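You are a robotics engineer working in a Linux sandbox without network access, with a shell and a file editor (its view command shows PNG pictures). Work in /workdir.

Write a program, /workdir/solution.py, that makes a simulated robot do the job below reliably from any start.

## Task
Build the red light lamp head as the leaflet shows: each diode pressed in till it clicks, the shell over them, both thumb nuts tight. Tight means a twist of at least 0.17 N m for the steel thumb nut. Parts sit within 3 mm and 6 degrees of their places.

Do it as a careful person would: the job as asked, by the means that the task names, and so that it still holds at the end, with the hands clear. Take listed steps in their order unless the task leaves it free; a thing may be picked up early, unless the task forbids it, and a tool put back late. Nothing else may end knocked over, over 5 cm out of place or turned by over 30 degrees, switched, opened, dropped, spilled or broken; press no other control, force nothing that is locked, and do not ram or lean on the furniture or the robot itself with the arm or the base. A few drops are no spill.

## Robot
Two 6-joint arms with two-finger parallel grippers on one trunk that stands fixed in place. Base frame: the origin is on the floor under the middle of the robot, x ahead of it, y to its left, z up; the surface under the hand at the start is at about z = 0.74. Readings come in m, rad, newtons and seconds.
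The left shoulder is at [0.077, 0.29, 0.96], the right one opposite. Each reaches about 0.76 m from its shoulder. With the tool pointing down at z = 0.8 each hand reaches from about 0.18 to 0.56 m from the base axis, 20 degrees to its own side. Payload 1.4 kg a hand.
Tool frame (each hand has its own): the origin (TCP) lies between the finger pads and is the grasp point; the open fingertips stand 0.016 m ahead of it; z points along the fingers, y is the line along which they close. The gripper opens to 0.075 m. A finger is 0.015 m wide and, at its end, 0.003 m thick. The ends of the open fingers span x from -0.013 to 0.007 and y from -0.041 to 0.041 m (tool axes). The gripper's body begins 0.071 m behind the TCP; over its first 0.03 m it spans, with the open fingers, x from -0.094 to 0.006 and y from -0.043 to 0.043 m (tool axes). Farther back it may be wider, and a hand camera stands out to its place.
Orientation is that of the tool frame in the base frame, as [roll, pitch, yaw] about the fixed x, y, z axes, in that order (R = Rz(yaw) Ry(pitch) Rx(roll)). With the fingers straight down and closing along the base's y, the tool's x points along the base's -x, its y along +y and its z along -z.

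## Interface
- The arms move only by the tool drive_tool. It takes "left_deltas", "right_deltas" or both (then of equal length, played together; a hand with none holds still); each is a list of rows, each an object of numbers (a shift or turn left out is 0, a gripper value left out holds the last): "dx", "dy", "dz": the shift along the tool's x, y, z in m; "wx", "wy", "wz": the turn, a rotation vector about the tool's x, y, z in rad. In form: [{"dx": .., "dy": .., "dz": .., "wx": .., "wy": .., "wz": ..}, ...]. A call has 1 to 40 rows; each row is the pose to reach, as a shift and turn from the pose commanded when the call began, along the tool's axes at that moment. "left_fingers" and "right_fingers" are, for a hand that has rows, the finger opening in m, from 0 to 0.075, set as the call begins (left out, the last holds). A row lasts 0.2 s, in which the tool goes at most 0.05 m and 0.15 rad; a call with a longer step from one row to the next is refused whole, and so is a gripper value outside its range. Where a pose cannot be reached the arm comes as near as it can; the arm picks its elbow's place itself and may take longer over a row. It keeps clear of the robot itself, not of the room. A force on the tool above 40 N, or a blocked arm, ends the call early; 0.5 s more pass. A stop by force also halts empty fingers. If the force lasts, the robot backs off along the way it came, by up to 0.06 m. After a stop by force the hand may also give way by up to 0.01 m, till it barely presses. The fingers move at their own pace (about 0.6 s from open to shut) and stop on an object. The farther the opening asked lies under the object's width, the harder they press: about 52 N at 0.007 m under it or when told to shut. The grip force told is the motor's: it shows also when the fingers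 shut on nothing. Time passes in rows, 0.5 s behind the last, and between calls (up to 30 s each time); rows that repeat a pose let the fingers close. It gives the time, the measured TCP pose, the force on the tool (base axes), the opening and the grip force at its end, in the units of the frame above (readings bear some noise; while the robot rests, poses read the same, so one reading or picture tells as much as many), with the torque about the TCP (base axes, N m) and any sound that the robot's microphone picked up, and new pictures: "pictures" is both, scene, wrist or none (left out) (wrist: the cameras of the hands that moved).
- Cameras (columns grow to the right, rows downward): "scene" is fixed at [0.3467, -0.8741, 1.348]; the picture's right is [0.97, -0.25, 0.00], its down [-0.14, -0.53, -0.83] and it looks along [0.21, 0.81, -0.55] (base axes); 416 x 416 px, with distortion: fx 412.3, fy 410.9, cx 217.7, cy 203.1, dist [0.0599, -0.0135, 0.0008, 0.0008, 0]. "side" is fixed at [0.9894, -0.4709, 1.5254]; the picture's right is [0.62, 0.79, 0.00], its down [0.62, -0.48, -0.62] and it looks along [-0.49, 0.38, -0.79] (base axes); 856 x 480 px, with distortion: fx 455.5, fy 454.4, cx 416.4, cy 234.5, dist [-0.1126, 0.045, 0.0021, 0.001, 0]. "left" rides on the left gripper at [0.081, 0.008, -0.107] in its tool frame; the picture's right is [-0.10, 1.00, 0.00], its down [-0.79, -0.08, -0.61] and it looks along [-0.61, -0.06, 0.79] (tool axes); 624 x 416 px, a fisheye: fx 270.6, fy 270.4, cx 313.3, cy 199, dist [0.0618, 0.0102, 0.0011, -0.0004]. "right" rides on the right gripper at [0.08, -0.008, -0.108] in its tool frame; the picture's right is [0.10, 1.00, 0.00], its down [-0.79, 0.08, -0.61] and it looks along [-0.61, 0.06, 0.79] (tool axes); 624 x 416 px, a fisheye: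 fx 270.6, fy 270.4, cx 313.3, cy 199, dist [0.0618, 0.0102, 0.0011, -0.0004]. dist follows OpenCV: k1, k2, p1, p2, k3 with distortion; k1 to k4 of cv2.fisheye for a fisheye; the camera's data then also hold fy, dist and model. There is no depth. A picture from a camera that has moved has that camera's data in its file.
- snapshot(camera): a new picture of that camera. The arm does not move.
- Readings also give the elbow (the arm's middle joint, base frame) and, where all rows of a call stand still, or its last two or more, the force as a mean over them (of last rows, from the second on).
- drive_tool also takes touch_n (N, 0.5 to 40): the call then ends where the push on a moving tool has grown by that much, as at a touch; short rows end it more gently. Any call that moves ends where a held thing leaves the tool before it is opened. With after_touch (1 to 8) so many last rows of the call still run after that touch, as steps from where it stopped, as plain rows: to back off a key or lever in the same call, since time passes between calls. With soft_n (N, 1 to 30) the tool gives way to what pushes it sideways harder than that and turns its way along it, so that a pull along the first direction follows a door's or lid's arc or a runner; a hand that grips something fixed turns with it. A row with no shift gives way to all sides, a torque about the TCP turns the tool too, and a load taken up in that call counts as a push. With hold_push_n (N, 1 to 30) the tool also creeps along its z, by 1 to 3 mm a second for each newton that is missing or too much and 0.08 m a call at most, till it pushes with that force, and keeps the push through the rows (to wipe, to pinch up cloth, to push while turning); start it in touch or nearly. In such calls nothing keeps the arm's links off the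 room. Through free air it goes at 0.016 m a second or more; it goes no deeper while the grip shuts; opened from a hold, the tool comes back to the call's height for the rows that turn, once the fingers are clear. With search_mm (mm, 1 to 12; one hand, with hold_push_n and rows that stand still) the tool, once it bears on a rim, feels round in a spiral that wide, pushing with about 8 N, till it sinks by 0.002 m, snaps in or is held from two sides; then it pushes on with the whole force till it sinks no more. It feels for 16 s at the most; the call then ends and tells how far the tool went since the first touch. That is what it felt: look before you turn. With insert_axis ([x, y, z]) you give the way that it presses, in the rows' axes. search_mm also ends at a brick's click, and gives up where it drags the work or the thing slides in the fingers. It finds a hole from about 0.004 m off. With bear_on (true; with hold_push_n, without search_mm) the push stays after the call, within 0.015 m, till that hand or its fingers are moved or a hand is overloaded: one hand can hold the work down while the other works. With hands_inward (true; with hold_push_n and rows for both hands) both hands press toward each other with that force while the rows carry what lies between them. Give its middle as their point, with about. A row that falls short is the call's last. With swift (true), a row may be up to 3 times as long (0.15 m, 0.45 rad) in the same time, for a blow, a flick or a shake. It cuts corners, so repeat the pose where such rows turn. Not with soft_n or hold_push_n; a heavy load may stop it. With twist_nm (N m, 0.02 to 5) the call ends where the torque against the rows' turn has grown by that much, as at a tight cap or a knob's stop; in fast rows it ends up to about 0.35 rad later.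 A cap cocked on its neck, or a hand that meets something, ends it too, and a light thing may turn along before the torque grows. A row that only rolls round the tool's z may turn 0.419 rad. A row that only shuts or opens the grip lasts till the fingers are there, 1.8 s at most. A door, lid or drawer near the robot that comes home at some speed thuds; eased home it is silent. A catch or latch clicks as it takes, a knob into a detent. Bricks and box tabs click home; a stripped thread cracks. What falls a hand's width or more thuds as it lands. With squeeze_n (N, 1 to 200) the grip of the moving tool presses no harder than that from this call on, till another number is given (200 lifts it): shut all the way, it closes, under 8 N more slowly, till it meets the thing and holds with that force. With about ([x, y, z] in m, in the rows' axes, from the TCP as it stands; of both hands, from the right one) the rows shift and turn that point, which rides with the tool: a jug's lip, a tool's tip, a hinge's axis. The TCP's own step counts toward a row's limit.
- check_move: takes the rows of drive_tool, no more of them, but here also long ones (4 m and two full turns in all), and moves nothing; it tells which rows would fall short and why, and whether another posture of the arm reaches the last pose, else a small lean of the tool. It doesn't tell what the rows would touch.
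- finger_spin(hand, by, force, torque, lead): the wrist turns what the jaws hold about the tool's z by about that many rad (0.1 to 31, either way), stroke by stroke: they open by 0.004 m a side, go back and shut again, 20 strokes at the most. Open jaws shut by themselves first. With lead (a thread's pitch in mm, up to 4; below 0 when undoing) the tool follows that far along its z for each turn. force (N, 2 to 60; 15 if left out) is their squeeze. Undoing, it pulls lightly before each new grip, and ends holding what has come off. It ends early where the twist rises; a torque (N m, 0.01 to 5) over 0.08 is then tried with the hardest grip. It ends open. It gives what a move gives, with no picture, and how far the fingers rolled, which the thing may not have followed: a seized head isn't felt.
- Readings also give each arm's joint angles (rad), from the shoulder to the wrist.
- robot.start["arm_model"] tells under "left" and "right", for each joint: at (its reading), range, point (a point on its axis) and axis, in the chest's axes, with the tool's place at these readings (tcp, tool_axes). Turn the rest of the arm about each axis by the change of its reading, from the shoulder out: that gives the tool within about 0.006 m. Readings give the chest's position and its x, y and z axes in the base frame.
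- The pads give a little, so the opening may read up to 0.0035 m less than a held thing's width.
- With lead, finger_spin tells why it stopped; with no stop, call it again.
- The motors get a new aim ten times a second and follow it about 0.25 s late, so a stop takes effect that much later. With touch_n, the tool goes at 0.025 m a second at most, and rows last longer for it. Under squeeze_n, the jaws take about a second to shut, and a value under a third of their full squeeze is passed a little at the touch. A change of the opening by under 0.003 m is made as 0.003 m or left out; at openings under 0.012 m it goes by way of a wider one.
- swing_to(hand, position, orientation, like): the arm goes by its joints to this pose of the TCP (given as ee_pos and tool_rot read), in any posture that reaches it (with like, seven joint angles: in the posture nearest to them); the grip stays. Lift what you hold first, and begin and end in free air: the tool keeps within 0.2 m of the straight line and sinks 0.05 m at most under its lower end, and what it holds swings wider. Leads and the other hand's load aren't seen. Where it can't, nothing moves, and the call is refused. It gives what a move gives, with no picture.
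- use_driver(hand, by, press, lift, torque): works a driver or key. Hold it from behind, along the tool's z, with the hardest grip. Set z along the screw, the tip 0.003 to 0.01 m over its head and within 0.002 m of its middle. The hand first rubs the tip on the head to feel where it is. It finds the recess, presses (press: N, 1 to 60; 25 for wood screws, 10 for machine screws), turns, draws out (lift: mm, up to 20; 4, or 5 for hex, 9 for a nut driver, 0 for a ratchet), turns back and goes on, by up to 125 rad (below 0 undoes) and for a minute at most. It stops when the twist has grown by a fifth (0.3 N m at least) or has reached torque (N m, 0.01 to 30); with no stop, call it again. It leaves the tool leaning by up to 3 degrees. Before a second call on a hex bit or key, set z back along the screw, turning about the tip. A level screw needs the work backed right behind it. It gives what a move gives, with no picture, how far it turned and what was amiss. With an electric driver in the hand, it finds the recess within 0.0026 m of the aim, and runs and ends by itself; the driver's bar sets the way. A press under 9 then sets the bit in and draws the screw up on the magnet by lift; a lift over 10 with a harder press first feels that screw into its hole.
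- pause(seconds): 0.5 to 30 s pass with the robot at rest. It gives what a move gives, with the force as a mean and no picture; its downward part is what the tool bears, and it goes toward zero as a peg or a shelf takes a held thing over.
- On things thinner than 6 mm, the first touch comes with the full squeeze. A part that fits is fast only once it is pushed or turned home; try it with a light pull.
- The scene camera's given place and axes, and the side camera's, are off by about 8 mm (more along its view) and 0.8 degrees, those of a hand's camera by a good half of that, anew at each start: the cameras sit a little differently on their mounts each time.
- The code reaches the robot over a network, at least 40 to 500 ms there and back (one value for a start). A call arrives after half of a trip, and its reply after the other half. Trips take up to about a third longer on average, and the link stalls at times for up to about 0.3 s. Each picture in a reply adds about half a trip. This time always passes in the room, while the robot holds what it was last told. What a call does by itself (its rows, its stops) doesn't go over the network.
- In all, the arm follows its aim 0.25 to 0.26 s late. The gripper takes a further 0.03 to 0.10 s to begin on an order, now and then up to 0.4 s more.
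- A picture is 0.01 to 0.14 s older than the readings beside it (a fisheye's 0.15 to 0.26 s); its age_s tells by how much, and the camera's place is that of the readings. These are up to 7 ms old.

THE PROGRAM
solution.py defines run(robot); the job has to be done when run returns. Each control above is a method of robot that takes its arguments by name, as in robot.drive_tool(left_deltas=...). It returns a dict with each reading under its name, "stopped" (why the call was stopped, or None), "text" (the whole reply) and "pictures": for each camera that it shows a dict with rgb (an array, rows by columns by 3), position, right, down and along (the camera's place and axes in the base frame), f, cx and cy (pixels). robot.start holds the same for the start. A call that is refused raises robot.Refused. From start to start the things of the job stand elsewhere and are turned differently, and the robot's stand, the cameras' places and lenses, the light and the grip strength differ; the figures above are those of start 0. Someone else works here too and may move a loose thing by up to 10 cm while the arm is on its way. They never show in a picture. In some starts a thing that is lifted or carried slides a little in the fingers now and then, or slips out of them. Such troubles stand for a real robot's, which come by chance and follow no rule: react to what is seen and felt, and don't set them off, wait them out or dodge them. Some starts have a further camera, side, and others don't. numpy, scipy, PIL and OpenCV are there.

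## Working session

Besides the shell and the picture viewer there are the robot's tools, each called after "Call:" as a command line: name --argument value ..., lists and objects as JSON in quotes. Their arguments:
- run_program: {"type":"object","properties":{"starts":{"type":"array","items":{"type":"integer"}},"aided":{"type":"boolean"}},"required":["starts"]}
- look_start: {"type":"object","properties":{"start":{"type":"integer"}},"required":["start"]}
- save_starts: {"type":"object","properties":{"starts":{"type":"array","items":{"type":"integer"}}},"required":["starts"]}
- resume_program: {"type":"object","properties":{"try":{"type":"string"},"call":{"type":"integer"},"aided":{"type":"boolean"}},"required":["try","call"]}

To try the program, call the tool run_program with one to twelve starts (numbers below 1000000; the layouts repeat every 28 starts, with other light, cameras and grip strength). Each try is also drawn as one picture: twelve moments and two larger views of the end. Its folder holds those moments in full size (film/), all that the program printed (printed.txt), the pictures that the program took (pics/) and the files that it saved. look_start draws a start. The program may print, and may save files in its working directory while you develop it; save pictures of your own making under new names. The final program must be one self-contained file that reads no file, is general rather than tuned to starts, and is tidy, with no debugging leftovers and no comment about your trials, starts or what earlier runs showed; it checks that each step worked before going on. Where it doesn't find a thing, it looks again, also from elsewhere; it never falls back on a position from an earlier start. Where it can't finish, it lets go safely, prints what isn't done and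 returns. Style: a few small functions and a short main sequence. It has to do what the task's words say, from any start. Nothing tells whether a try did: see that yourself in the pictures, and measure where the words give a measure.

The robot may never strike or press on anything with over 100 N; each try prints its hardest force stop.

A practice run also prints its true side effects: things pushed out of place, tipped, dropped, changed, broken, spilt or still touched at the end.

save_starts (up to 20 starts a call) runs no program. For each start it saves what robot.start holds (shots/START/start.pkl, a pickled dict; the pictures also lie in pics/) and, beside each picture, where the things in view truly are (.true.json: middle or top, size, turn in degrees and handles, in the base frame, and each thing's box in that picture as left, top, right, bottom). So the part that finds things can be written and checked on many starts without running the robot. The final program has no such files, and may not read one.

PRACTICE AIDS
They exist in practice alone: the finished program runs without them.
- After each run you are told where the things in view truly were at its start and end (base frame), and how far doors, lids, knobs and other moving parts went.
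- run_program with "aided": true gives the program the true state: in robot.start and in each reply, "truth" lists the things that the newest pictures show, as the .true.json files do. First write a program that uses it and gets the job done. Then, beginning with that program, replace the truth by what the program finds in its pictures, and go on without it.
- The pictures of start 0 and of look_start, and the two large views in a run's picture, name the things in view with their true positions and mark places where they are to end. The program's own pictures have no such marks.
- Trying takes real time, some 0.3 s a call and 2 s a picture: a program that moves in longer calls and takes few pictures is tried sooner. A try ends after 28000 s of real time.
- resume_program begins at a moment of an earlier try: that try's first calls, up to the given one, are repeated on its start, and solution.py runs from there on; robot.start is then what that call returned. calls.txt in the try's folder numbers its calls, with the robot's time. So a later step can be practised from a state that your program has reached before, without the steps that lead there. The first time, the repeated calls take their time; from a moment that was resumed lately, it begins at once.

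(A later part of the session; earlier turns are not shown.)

```bash
cd /workdir/dev && wc -l *.py && cat b.sh && cat geom.py cam.py sinkv.py
```

```text
     4 a1.py
    25 a2.py
    33 a3.py
    13 a4.py
    20 a5.py
    27 a6.py
    15 a7.py
   180 arm.py
    72 calib.py
    88 cam.py
    44 diodes.py
    99 diodev.py
    65 fit.py
    98 geom.py
   170 handle.py
    17 ld.py
    30 main.py
    47 mock.py
   161 model.py
    15 mont.py
   119 nuts.py
    88 partsv.py
    76 room.py
   104 shell.py
    99 sinkv.py
   157 small.py
    20 x1.py
    24 x2.py
    65 xlog.py
    19 xs0.py
  1994 total
cd /workdir/dev; ./mk.sh geom.py cam.py sinkv.py room.py fit.py diodev.py partsv.py model.py arm.py calib.py handle.py small.py diodes.py shell.py nuts.py $EXTRA $([ -z "$FINAL" ] && echo xlog.py) ${1:-main.py}
"""Builds the red light lamp head: diodes into the heat sink, the shell over them, both thumb nuts tight."""
import cv2
import numpy as np
from scipy.spatial.transform import Rotation

rad = np.radians
UP, MM, TABLE = np.array([0., 0., 1.]), 0.001, 0.74


class Stuck(Exception):
    """The job cannot go on."""


# ---------------------------------------------------------------- poses and fitting

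def norm(v):
    return np.linalg.norm(v, axis=-1)


def unit(v):
    return np.asarray(v) / (norm(v)[..., None] + 1e-12)


def rot(v):
    v = np.asarray(v, float)
    return cv2.Rodrigues(v)[0] if v.ndim == 1 else Rotation.from_rotvec(v).as_matrix()


def pose(p=(0, 0, 0), R=np.eye(3)):
    T = np.zeros(np.broadcast_shapes(np.shape(p)[:-1], R.shape[:-2]) + (4, 4))
    T[..., :3, :3], T[..., :3, 3], T[..., 3, 3] = R, p, 1
    return T


def inv(T):
    return np.linalg.inv(T)


def apply(T, P):
    """Points carried by one pose, or by each of many."""
    return np.asarray(P) @ np.swapaxes(T[..., :3, :3], -1, -2) + (T[:3, 3] if T.ndim == 2 else T[:, None, :3, 3])


def shifted(T, v):
    return pose(T[..., :3, 3] + v, T[..., :3, :3])


def twist(x):
    return pose(x[:3], rot(x[3:6]))


def untwist(T):
    return np.r_[T[:3, 3], Rotation.from_matrix(T[:3, :3]).as_rotvec()]


def turn(angle):
    return rot(np.multiply.outer(angle, UP))


def facing(heading, tilt=0.):
    """Tool axes with the camera behind the fingers along the heading; a tilt swings the fingers ahead."""
    return turn(heading) @ rot(np.multiply.outer(tilt, [0, -1, 0])) @ np.diag([-1., 1, -1])


def on_table(x, y, yaw=0.):
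    return pose(np.stack([x, y, np.full_like(x, TABLE, float)], -1), turn(yaw))


def yaw_of(T):
    return np.arctan2(T[..., 1, 0], T[..., 0, 0])


def grid(*values):
    """All combinations of the values, as one flat array for each."""
    return [a.ravel() for a in np.meshgrid(*values, indexing='ij')]


def circle(count, radius=1., z=0.):
    a = np.linspace(0, 2 * np.pi, count, endpoint=False)
    return np.stack([radius * np.cos(a), radius * np.sin(a), np.full(count, z)], -1)


def peak(values):
    """Index of the largest value along the last axis, refined between samples."""
    k = np.clip(values.argmax(-1), 1, values.shape[-1] - 2)
    a, b, c = (np.take_along_axis(values, (k + d)[..., None], -1)[..., 0] for d in (-1, 0, 1))
    return k + np.clip(0.5 * (a - c) / np.minimum(a - 2 * b + c, -1e-9), -1, 1)


def gauss_newton(miss, x, steps, soft):
    """Least squares from x; misses beyond soft count less. Gives the solution, the misses and their slopes."""
    x = np.array(x, float)
    for _ in range(steps):
        r = miss(x)
        w = 1 / np.sqrt(1 + (r / soft) ** 2)
        J = np.stack([(miss(x + 1e-5 * e) - r) / 1e-5 for e in np.eye(len(x))], -1) * w[:, None]
        x -= np.linalg.lstsq(J, r * w, rcond=None)[0]
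    return x, miss(x), J
from geom import *

# ---------------------------------------------------------------- pictures

class View:
    """A picture with its lens, the camera's pose T, and the pixels that the robot's own hand leaves free."""

    def __init__(self, pic):
        self.rgb = np.asarray(pic['rgb'], np.float32)
        self.free = np.ones(self.rgb.shape[:2], np.float32)
        self.f, self.c = np.array([pic['f'], pic['fy']]), np.array([pic['cx'], pic['cy']])
        self.dist, self.fisheye = np.asarray(pic['dist'], float), pic['model'] == 'fisheye'
        axes = np.array([pic['right'], pic['down'], pic['along']]).T
        self.T = pose(pic['position'], Rotation.from_matrix(axes).as_matrix())

    @property
    def eye(self):
        return self.T[:3, 3]

    def lens(self, P):
        """Pixels of points given in the camera's frame."""
        k = self.dist
        if self.fisheye:
            r = norm(P[..., :2]) + 1e-12
            t = np.arctan2(r, P[..., 2])
            s = t * t
            xy = P[..., :2] * (t * (1 + s * (k[0] + s * (k[1] + s * (k[2] + s * k[3])))) / r)[..., None]
        else:
            x, y = np.moveaxis(np.clip(P[..., :2] / np.maximum(P[..., 2:], 1e-3), -1.5, 1.5), -1, 0)
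            s = x * x + y * y
            g = 1 + s * (k[0] + s * (k[1] + s * k[4])) + 2 * k[2] * y + 2 * k[3] * x
            xy = np.stack([x * g + k[3] * s, y * g + k[2] * s], -1)
        return xy * self.f + self.c

    def pixels(self, P):
        return self.lens((P - self.eye) @ self.T[:3, :3])

    def sample(self, uv, image=None):
        """Values of the picture, or of an image of its size, at these pixels."""
        image = self.rgb if image is None else image
        flat = np.asarray(uv, np.float32).reshape(-1, uv.shape[-2], 2)
        return cv2.remap(image, flat, None, cv2.INTER_LINEAR).reshape(uv.shape[:-1] + image.shape[2:])

    def shows(self, uv):
        return self.sample(uv, self.free) > 0.99

    def map(self, P):
        """The colours at points of the room, and which of them are in view."""
        uv = self.pixels(P)
        return self.sample(uv), self.shows(uv)

    def hide(self, outlines):
        """Marks the dark corners, and what lies within outlines given in the camera's frame, as not in view."""
        self.free = cv2.circle(self.free * 0, tuple(map(int, self.c)), 290, 1, -1)
        for P in outlines:
            P = np.concatenate([np.linspace(a, b, 8) for a, b in zip(P, np.roll(P, -1, 0))])
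            cv2.fillPoly(self.free, [self.lens(P).round().astype(np.int32)], 0)
        self.free = cv2.erode(self.free, np.ones((7, 7)))


def plane(frame, z, half, step):
    """A grid of points at the height z of a frame."""
    X, Y = np.meshgrid(*(np.arange(-round(h / step), round(h / step) + 1) * step for h in half))
    return apply(frame, np.stack([X, Y, np.full_like(X, z)], -1))


def mean_map(views, P, feature):
    """A feature of the pictures at a grid of points, as the mean over the views that show each."""
    maps = [view.map(P) for view in views]
    return (sum(feature(rgb) * seen for rgb, seen in maps) / (sum(seen for _, seen in maps) + 0.01)).astype(np.float32)


def find_rectangle(views, feature, half, z, around, reach):
    """How well and where a rectangle at the height z shows as a patch of a feature, within reach of a place."""
    step, margin, best = 4 * MM, 0.02, (-np.inf, 0, 0, 0)
    P = plane(on_table(*around), z, np.add(reach, 0.12), step)
    image, within = mean_map(views, P, feature), (abs(P[..., :2] - around) <= reach).all(-1)
    for yaw in rad(np.arange(-90, 90, 3)):
        beyond = (abs(plane(pose(R=turn(-yaw)), 0, [norm(half + margin)] * 2, step)[..., :2]) - half).max(-1)
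        inner, outer = beyond < 0, abs(beyond - margin / 2) < margin / 2
        score = cv2.filter2D(image, -1, inner / inner.sum() - 0.7 * outer / outer.sum(), borderType=cv2.BORDER_CONSTANT) * within
        best = max(best, (score.max(), *P.reshape(-1, 3)[score.argmax(), :2], yaw))
    return best[0], on_table(*best[1:])


def nearer_twin(T, like):
    """Of a pose and the same turned half round, the one that lies more like another."""
    return T if T[:3, 0] @ like[:3, 0] > 0 else T @ pose(R=turn(np.pi))
from cam import *

# ---------------------------------------------------------------- the heat sink in pictures

BOARD_TOP, BOARD_THICK, BOARD_HALF = 0.0275, 0.008, np.array([0.095, 0.028])
SOCKETS = np.array([[(i - 1.5) * 0.033, (j - 0.5) * 0.027, BOARD_TOP] for i in range(4) for j in range(2)])


def ring_score(image, step):
    x = np.arange(-round(0.011 / step), round(0.011 / step) + 1) * step
    r = np.hypot(*np.meshgrid(x, x))
    band = lambda mid: np.exp(-((r - mid) / 0.001) ** 2) / np.exp(-((r - mid) / 0.001) ** 2).sum()
    return cv2.filter2D(image[..., 0] - image[..., 2], -1, band(0.007) - 0.6 * band(0.0098) - 0.4 * band(0.0043))


def greenness(rgb):
    return (rgb[..., 1] - rgb[..., 0]) / (rgb[..., 1] + rgb[..., 0] + 20)


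def green(rgb):
    return np.clip((greenness(rgb) + 0.03) * 10, 0, 1) * (rgb[..., 1] > rgb[..., 2])


def match_sink(view, S):
    """Slides and turns the board's pattern over the picture; gives the best place near S."""
    step, best = 0.001, (-np.inf, S)
    image, seen = view.map(plane(S, BOARD_TOP, (0.135, 0.075), step))
    green = np.where(seen, np.clip((greenness(image) + 0.06) * 12, -1, 1), 0).astype(np.float32)
    rings = np.clip(cv2.dilate(ring_score(image, step), np.ones((3, 3))) / 40, 0, 1).astype(np.float32)
    X, Y = np.meshgrid(np.arange(-105, 106) * step, np.arange(-45, 46) * step)
    for R in turn(rad(np.arange(-8, 9, 2))):
        u, v = X * R[0, 0] + Y * R[1, 0], X * R[0, 1] + Y * R[1, 1]
        board = ((abs(u) < BOARD_HALF[0]) & (abs(v) < BOARD_HALF[1])).astype(np.float32)
        score = cv2.matchTemplate(green, board / board.sum(), cv2.TM_CCORR)
        for x, y, _ in np.round(SOCKETS @ R.T / step).astype(int):
            score += rings[45 + y:106 + y, 105 + x:166 + x] / 12
        y, x = np.unravel_index(score.argmax(), score.shape)
        if score[y, x] > best[0]:
            best = score[y, x], S @ pose([(x - 30) * step, (y - 30) * step, 0], R)
    return best[1]


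def sink_marks(view, S, empty, span):
    """Model points of rings and board edges, the pixels where they show, and the pixel directions they fix."""
    step = 0.0005
    score, n = ring_score(view.map(plane(S, BOARD_TOP, (0.07, 0.035), step))[0], step), round(span / step)
    marks = []
    for c in SOCKETS[empty]:
        x0, y0 = np.round((c[:2] + [0.07, 0.035]) / step).astype(int)
        patch = score[y0 - n:y0 + n + 1, x0 - n:x0 + n + 1]
        y, x = np.unravel_index(patch.argmax(), patch.shape)
        if not (0 < x < 2 * n and 0 < y < 2 * n):
            continue
        at = np.array([(x0 - n + peak(patch[y])) * step - 0.07, (y0 - n + peak(patch[:, x])) * step - 0.035, BOARD_TOP])
        rgb = view.sample(view.pixels(apply(S, at + [circle(24, 0.007), circle(24, 0.0098)])))
        gold = rgb[..., 0] - rgb[..., 2]
        lead = gold[0] - gold[1]
        if np.median(lead) > 15 and lead.min() > 0.35 * np.median(lead):
            marks += [(c, view.pixels(apply(S, at)), d, 0.15) for d in np.eye(2)]
    eye, offsets = apply(inv(S), view.eye), np.arange(-span - 0.002, span + 0.00201, 0.00025)
    for axis, sign in ((0, 1), (0, -1), (1, 1), (1, -1)):
        out, along = sign * np.eye(3)[axis], np.eye(3)[1 - axis]
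        beyond = sign * eye[axis] - BOARD_HALF[axis]
        if abs(beyond) < 0.01:
            continue
        base = out * BOARD_HALF[axis] + UP * (BOARD_TOP - BOARD_THICK * (beyond > 0))
        points = base + np.linspace(-0.92, 0.92, (8, 24)[axis])[:, None] * along * BOARD_HALF[1 - axis]
        uv, tangent = view.pixels(apply(S, points)), view.pixels(apply(S, points + along * 0.001))
        normal = unit(tangent - uv) @ [[0, 1], [-1, 0]]
        normal *= np.sign(np.sum(normal * (view.pixels(apply(S, points + out * 0.001)) - uv), -1))[:, None]
        scale = view.f[0] / np.linalg.norm(points - eye, axis=1)
        lines = uv[:, None] + (scale[:, None] * offsets)[..., None] * normal[:, None]
        rgb = view.sample(lines)
        slope = cv2.GaussianBlur(rgb[..., 0], (0, 1), 1.5)
        slope = slope[:, 2:] - slope[:, :-2]
        k = peak(slope[:, 6:-6])
        for i, at in enumerate(k + 7):
            inner, outer = rgb[i, int(at) - 6], rgb[i, min(int(at) + 7, len(offsets) - 1)]
            if greenness(inner) > -0.03 and greenness(inner) - greenness(outer) > 0.1 and outer[0] - inner[0] > 20 and inner.sum() > 20:
                marks.append((points[i], uv[i] + normal[i] * scale[i] * (offsets[0] + at * 0.00025), normal[i], 0.6))
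    return [np.array(m) for m in zip(*(mark for mark in marks if view.shows(mark[1][None])[0]))]


def track_sink(view, S, empty=slice(None), slack=(0.01, 0.01, 0.01, 0.03, 0.03, 0.03), rings=4):
    """The sink's pose as this picture shows it, with the weight (root information) of that finding, or None."""
    S = match_sink(view, S)
    x = np.zeros(6)
    for span in (0.004, 0.002, 0.0015):
        marks = sink_marks(view, S @ twist(x), empty, span)
        if not marks or len(marks[0]) < 12:
            return None
        P, uv, normal, sigma = marks
        miss = lambda x: np.r_[np.sum((view.pixels(apply(S @ twist(x), P)) - uv) * normal, -1) / sigma, x / slack]
        x, left, J = gauss_newton(miss, x, 5, 2)
    good = abs(left[:-6]) < 3
    if good.sum() < 20 or good.mean() < 0.7 or np.sum(good & (sigma < 0.3)) < 2 * rings:
        return None
    J = J[:-6]
    return S @ twist(x), np.linalg.cholesky(J.T @ J + 1e-3 * np.eye(6)).T
```

```bash
cd /workdir/dev && cat room.py fit.py diodev.py
```

```text
from sinkv import *

# ---------------------------------------------------------------- the things and the hand as solids

# Each solid in mm: middle along x, half length, half width, corner radius, foot, top, wall (0: full).
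SOLIDS = {'sink': [(0, 95, 28, 0, 0, 27.5, 0), (0, 58, 22, 8, 0, 46, 0), (-78, 5, 5, 5, 0, 54, 0), (78, 5, 5, 5, 0, 54, 0)],
          'tray': [(0, 110, 65, 14, 0, 12.5, 2.5), (0, 110, 65, 14, 0, 4, 0), (0, 89, 43, 0, 0, 13, 0)],
          'dish': [(0, 115, 85, 14, 0, 12, 2.5), (0, 115, 85, 14, 0, 4, 0)],
          'shell': [(0, 95, 28, 0, -7, 7, 0)],
          'nut': [(0, 12.3, 12.3, 12.3, -7, 7, 0)],
          'diode': [(0, 8, 8, 8, -5.5, 12, 0), (0, 3.5, 3.5, 3.5, -12.5, 0, 0)]}
LEAFLET_X, BEAM_X, BEAM_TOP, ARM_FOOT = 0.67, 0.172, 0.88, (0.057, 0.29)
TIP, OPEN = 0.016, 0.075
# A finger's sections in mm: z, where it ends toward -x, and its thickness. Toward +x it ends at FINGER_BACK.
FINGER = np.array([(16, -4.7, 2.7), (13, -7.4, 3.2), (9, -11, 4), (4, -15.6, 4.8), (-2, -21, 6), (-8, -26.5, 7),
                   (-20, -37, 15), (-34, -50, 26), (-55, -70, 30)]) * MM
FINGER_BACK = 0.0065
BODY = np.array([(x, s * y, z) for x, y, z in [(-93, 45, -53), (-50, 45, -55), (-94, 45, -100), (88, 25, -88), (110, 25, -125)]
                 for s in (-1, 0, 1)]) * MM


def finger_points(opening):
    return np.array([(x, s * (opening / 2 + y), z) for z, end, thick in FINGER for x in np.linspace(end, FINGER_BACK, 5)
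                     for y in (0, thick) for s in (-1, 1)])


def hand_points(opening):
    return np.r_[finger_points(opening), BODY]


def hand_outlines(opening):
    """The outlines of the fingers and of the gripper's body as the hand's camera sees them."""
    finger = np.array([(FINGER_BACK, thick, z) for z, _, thick in FINGER] + [(end, 0, z) for z, end, _ in FINGER[::-1]]
                      + [(FINGER_BACK, 0, TIP)]) + [0, opening / 2, 0]
    return [finger, finger * [1, -1, 1], np.array([(6.5, -75, -52), (6.5, 75, -52), (6.5, 75, -140), (6.5, -75, -140)]) * MM]


class Thing:
    """A thing at the pose T. Once planned: its pose in the hand, the width held, and the hand's tilt at which it is upright."""

    def __init__(self, kind, T, colour=None):
        self.kind, self.T, self.colour, self.tries = kind, T, colour, 0
        self.grasp = self.width = self.tilt = None

    @property
    def at(self):
        return self.T[:3, 3]

    def distance(self, P):
        x, y, z = (apply(inv(self.T), P) / MM).T
        nearest = np.inf
        for middle, length, width, radius, foot, top, wall in SOLIDS[self.kind]:
            a, b = abs(x - middle) - length + radius, abs(y) - width + radius
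            a = np.hypot(np.maximum(a, 0), np.maximum(b, 0)) + np.minimum(np.maximum(a, b), 0) - radius
            a, b = abs(a + wall / 2) - wall / 2 if wall else a, np.maximum(z - top, foot - z)
            nearest = np.minimum(nearest, np.hypot(np.maximum(a, 0), np.maximum(b, 0)) + np.minimum(np.maximum(a, b), 0))
        return nearest * MM

    def corners(self, count=24):
        """Points round the foot and the top of its solids, in its own frame."""
        around = circle(count) @ turn(np.pi / count)
        return np.concatenate([np.sign(around) * [length - radius, width - radius, 0] + around * radius + [middle, 0, z]
                               for middle, length, width, radius, foot, top, _ in SOLIDS[self.kind] for z in (foot, top)]) * MM


def clearance(things, poses, points, enough=0.03):
    """How near the points, carried by each of the poses, come to the table, the leaflet, the robot and the things."""
    P = apply(poses, points)
    x, y, z = np.moveaxis(P, -1, 0)
    robot = np.minimum(np.maximum(x - BEAM_X, z - BEAM_TOP), np.hypot(x - ARM_FOOT[0], abs(y) - ARM_FOOT[1]) - 0.08)
    gaps = np.minimum(np.minimum(z - TABLE, LEAFLET_X + 0.25 * (z - TABLE) - x), robot)
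    for thing in things:
        low, high = (f(apply(thing.T, thing.corners(8)), 0) for f in (np.min, np.max))
        near = (P[..., 2] < high[2] + enough) & (abs(P[..., :2] - (low + high)[:2] / 2) < (high - low)[:2] / 2 + enough).all(-1)
        gaps[near] = np.minimum(gaps[near], thing.distance(P[near]))
    return np.minimum(gaps.min(-1), enough)
from room import *

# ---------------------------------------------------------------- fitting a thing's outline to pictures

# What may change in a fit: shifts along and turns about the base's x, y, z.
FREE, LEVEL, ON_TABLE, UPRIGHT, SLIDING = np.array([(1, 1, 1, 1, 1, 1), (1, 1, 1, 0, 0, 1), (1, 1, 0, 0, 0, 1), (1, 1, 1, 0, 0, 0), (1, 1, 0, 0, 0, 0)])


def outline(view, P, count):
    """Points along the outline of a convex body as the view shows it, their pixels and the outward normals there."""
    local = (P - view.eye) @ view.T[:3, :3]
    hull = P[cv2.convexHull((local[:, :2] / np.maximum(local[:, 2:], 0.01)).astype(np.float32), returnPoints=False)[:, 0]]
    sides = np.roll(hull, -1, 0) - hull
    ends = np.cumsum(norm(np.cross(sides, unit(hull - view.eye))))
    at = np.interp((np.arange(count) + 0.5) / count * ends[-1], np.r_[0, ends], np.arange(len(ends) + 1))
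    k = at.astype(int)
    Q = hull[k] + sides[k] * (at - k)[:, None]
    uv = view.pixels(Q)
    return Q, uv, unit(view.pixels(Q + 0.001 * sides[k]) - uv) @ [[0, -1], [1, 0]]


def find_edges(view, uv, normal, span, shade):
    """How far out from these pixels a shade falls most steeply, and how plainly (0 to 1)."""
    offsets = np.arange(-round(span * 2) - 3, round(span * 2) + 4) / 2
    lines = uv[:, None] + offsets[:, None] * normal[:, None]
    rgb = view.sample(lines)
    inner, outer = (rgb[:, :-5] + rgb[:, 1:-4]) / 2, (rgb[:, 5:] + rgb[:, 4:-1]) / 2
    fall = shade(inner - outer)
    k = peak(fall * np.exp(-0.5 * ((offsets[2:-3] + 0.25) / (span + 1)) ** 2))
    plain = np.take_along_axis(fall / (20 + (inner + outer).mean(-1) / 2), k.round().astype(int)[:, None], 1)[:, 0]
    return offsets[2] + 0.25 + k / 2, np.clip(plain * 2.5, 0, 1) * view.shows(lines).all(1)


def fit_outline(views, parts, T, free, spans, slides=0):
    """Moves a thing onto its outlines in the views, each of which may have slid by some pixels.

    Each part is a convex body: its points, the shade that is high inside it, and how many edge points to seek.
    The spans tell in mm how far each round seeks the edges. Gives the match (0 to 1), the pose and the slides.
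    """
    slides = np.zeros((len(views), 2)) + slides
    prior = np.diag(1 / np.r_[[3.] * 3, [0.15] * 3, [1.2] * slides.size] ** 2)
    for span in spans:
        rows = []
        for k, view in enumerate(views):
            for points, shade, count in parts:
                Q, uv, normal = outline(view, apply(T, points), count)
                found, plain = find_edges(view, uv + slides[k], normal, span * MM * view.f[0] / norm(Q.mean(0) - view.eye), shade)
                slope = np.einsum('inj,nj->ni', view.pixels(Q + 0.01 * MM * np.eye(3)[:, None]) - uv, normal) * 100
                rows.append(np.c_[found + normal @ slides[k], plain, view.shows(uv), np.c_[slope, np.cross(Q - T[:3, 3], slope) / MM] * free,
                                  np.kron(np.eye(len(views))[k], normal)])
        rows = np.vstack(rows)
        miss, plain, seen, J, left = *rows.T[:3], rows[:, 3:], rows[:, 0]
        for soft in (span, span / 2, 0.6):
            weight = plain / (1 + (left / soft) ** 2)
            x = np.linalg.solve(J.T * weight @ J + prior, J.T * weight @ miss)
            left = miss - J @ x
        T, slides = pose(T[:3, 3] + x[:3] * MM, rot(x[3:6]) @ T[:3, :3]), x[6:].reshape(-1, 2)
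    return plain @ np.exp(-(left / 0.8) ** 2) / max(seen.sum(), 0.7 * len(seen) / len(views)), T, slides


def align(view, parts, T):
    """How well a thing shows in a view near its pose, and that pose shifted to just where the view shows it."""
    match, _, slides = fit_outline([view], parts, T, np.zeros(6), (4, 3, 2, 1.5))
    steps = np.diag([1, 1, 0.6]) * MM
    return match, shifted(T, np.linalg.lstsq((view.pixels(T[:3, 3] + steps) - view.pixels(T[:3, 3])).T, slides[0], rcond=None)[0] @ steps)
from fit import *

# ---------------------------------------------------------------- diodes in pictures

# A diode's frame lies in the middle of its length, with z from the pin to the lens.
HEAD = np.concatenate([circle(24, r * MM, z * MM) for z, r in ((-5.4, 7.85), (8.2, 7.85), (10.2, 6.7), (11.8, 4.3), (12.5, 1))])
BALL = np.concatenate([circle(16, np.cos(a), np.sin(a)) for a in np.linspace(-1.4, 1.4, 9)]) * 0.009
HEAD_MIDDLE, HALF_LENGTH, RADIUS = 0.003, 0.0125, 0.008
SHADES = {'red': lambda rgb: (rgb[..., 0] - 1.6 * rgb[..., 1]) / 1.5, 'black': lambda rgb: -(rgb[..., 0] + rgb[..., 1]) / 2}


def diode_pose(head, axis):
    """The pose of a diode with the middle of its head at a point."""
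    x = unit(np.cross(axis, [0.01, 0.02, 1]))
    return pose(head - axis * HEAD_MIDDLE, np.stack([x, np.cross(axis, x), axis], -1))


def head_parts(colour):
    return [(HEAD, SHADES[colour], 40)]


def pin_evidence(views, T):
    """Above zero where gold shows at the pin's place, below where the pin should be in plain view and is not."""
    pin = apply(T, np.r_[circle(6, 1.5 * MM, -8 * MM), circle(6, 1.2 * MM, -10.5 * MM)])
    votes = []
    for view in views:
        rgb, seen = view.map(pin)
        gold = np.clip(((rgb[:, 1] - rgb[:, 2]) / (rgb.sum(1) + 30) - 0.12) * 20, -0.5, 1)
        sight = unit(view.eye - T[:3, 3]) @ T[:3, 2]
        votes.append(np.mean(gold * seen) * (sight < 0.6))
    return np.mean(votes)


def diode_starts(head, on_tray):
    """The ways in which a diode may rest, with what is free in each."""
    starts = [(diode_pose(head, UP), UPRIGHT), (diode_pose(head, -UP), UPRIGHT)]
    if not on_tray:
        return starts + [(diode_pose(np.r_[head[:2], TABLE + RADIUS], axis), LEVEL) for axis in circle(12)]
    return starts + [(diode_pose(head, axis), FREE) for axis in np.r_[circle(12), circle(8, 0.6, 0.8), circle(8, 0.8, -0.6)]]


def fit_diode(views, head, colour, on_tray):
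    """How well the diode whose head is near a point matches the views, and its pose."""
    def fitted(T, free, spans, slides):
        match, T, slides = fit_outline(views, head_parts(colour), T, free, spans, slides)
        return match + 0.2 * pin_evidence(views, T) + 0.03 * (free is UPRIGHT), T, free, slides

    _, ball, slides = fit_outline(views, [(BALL, SHADES[colour], 40)], pose(head), UPRIGHT, (6, 5, 4))
    rough = sorted((fitted(T, free, (3, 2), slides) for T, free in diode_starts(ball[:3, 3], on_tray)), key=lambda f: -f[0])
    match, T = max((fitted(T, free, (2, 1.5, 1.5, 1), slides) for _, T, free, slides in rough[:5]), key=lambda f: f[0])[:2]
    return match, diode_pose(apply(T, UP * HEAD_MIDDLE), UP if T[2, 2] > np.cos(rad(12)) else T[:3, 2])


def disc(radius):
    return cv2.getStructuringElement(cv2.MORPH_ELLIPSE, (2 * radius + 1,) * 2)


def peaks(score, least, apart):
    """Indices of the highest places of a map, best first, none within some cells of a better one."""
    score, found = score.copy(), []
    while score.max() > least and len(found) < 20:
        found.append(np.unravel_index(score.argmax(), score.shape))
        cv2.circle(score, tuple(map(int, found[-1][::-1])), apart, 0, -1)
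    return found


def spot_diodes(views, around, reach, things):
    """The places and colours of the dark or red lumps of a diode's size that the views show."""
    scores, reds, planes = [], [], [plane(on_table(*around), z, reach, 2 * MM) for z in (0.008, 0.013, 0.018, 0.022)]
    for P in planes:
        lumps, red, count = 0, 0, 0
        for view in views:
            rgb, seen = view.map(P)
            redness = np.clip((rgb[..., 0] - 1.8 * rgb[..., 1]) / 40, 0, 1)
            dark = cv2.medianBlur(0.5 * redness - np.log(rgb[..., 1] + 10), 3)
            lump = cv2.morphologyEx(dark, cv2.MORPH_OPEN, disc(2)) - cv2.morphologyEx(np.where(seen, dark, -5), cv2.MORPH_OPEN, disc(7))
            weight = cv2.erode(seen.astype(np.float32), disc(3)) * np.clip((0.4 - norm(P - view.eye)) / 0.1, 0, 1) * (unit(view.eye - P)[..., 2] > 0.45)
            lumps, red, count = lumps + np.clip(lump, 0, 1) * weight, red + redness * weight, count + weight
        scores.append(cv2.GaussianBlur(lumps / (count + 0.2), (0, 0), 1.5))
        reds.append(cv2.GaussianBlur(red / (count + 0.01), (0, 0), 1.5))
    level = np.argmax(scores, 0)
    spots = [(planes[level[k]][k], 'red' if reds[level[k]][k] > 0.3 else 'black') for k in peaks(np.max(scores, 0), 0.33, 7)]
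    others = [t for t in things if t.kind in ('sink', 'shell', 'nut')]
    return [(p, colour) for p, colour in spots if 0.18 < p[0] < LEAFLET_X and all(t.distance(p[None]) > 0.005 for t in others)]


def find_diodes(views, around, reach, things):
    found, trays = [], [t for t in things if t.kind in ('tray', 'dish')]
    for p, colour in spot_diodes(views, around, reach, things):
        showing = [view for view in views if view.map(p + circle(4, 0.008))[1].all() and norm(view.eye - p) < 0.4]
        if showing:
            found.append((*fit_diode(showing, p, colour, any(t.distance(p[None]) < 0.02 for t in trays)), colour, len(showing)))
    diodes = []
    for match, T, colour, count in sorted(found, key=lambda f: -f[0] - 0.1 * min(f[3], 3)):
        head = apply(T, UP * HEAD_MIDDLE)
        if match > 0.55 and TABLE < head[2] < TABLE + 0.032 and all(norm(apply(d.T, UP * HEAD_MIDDLE) - head) > 0.012 for d in diodes):
            diodes.append(Thing('diode', T, colour))
            diodes[-1].match = match  #dbg
    return diodes
```

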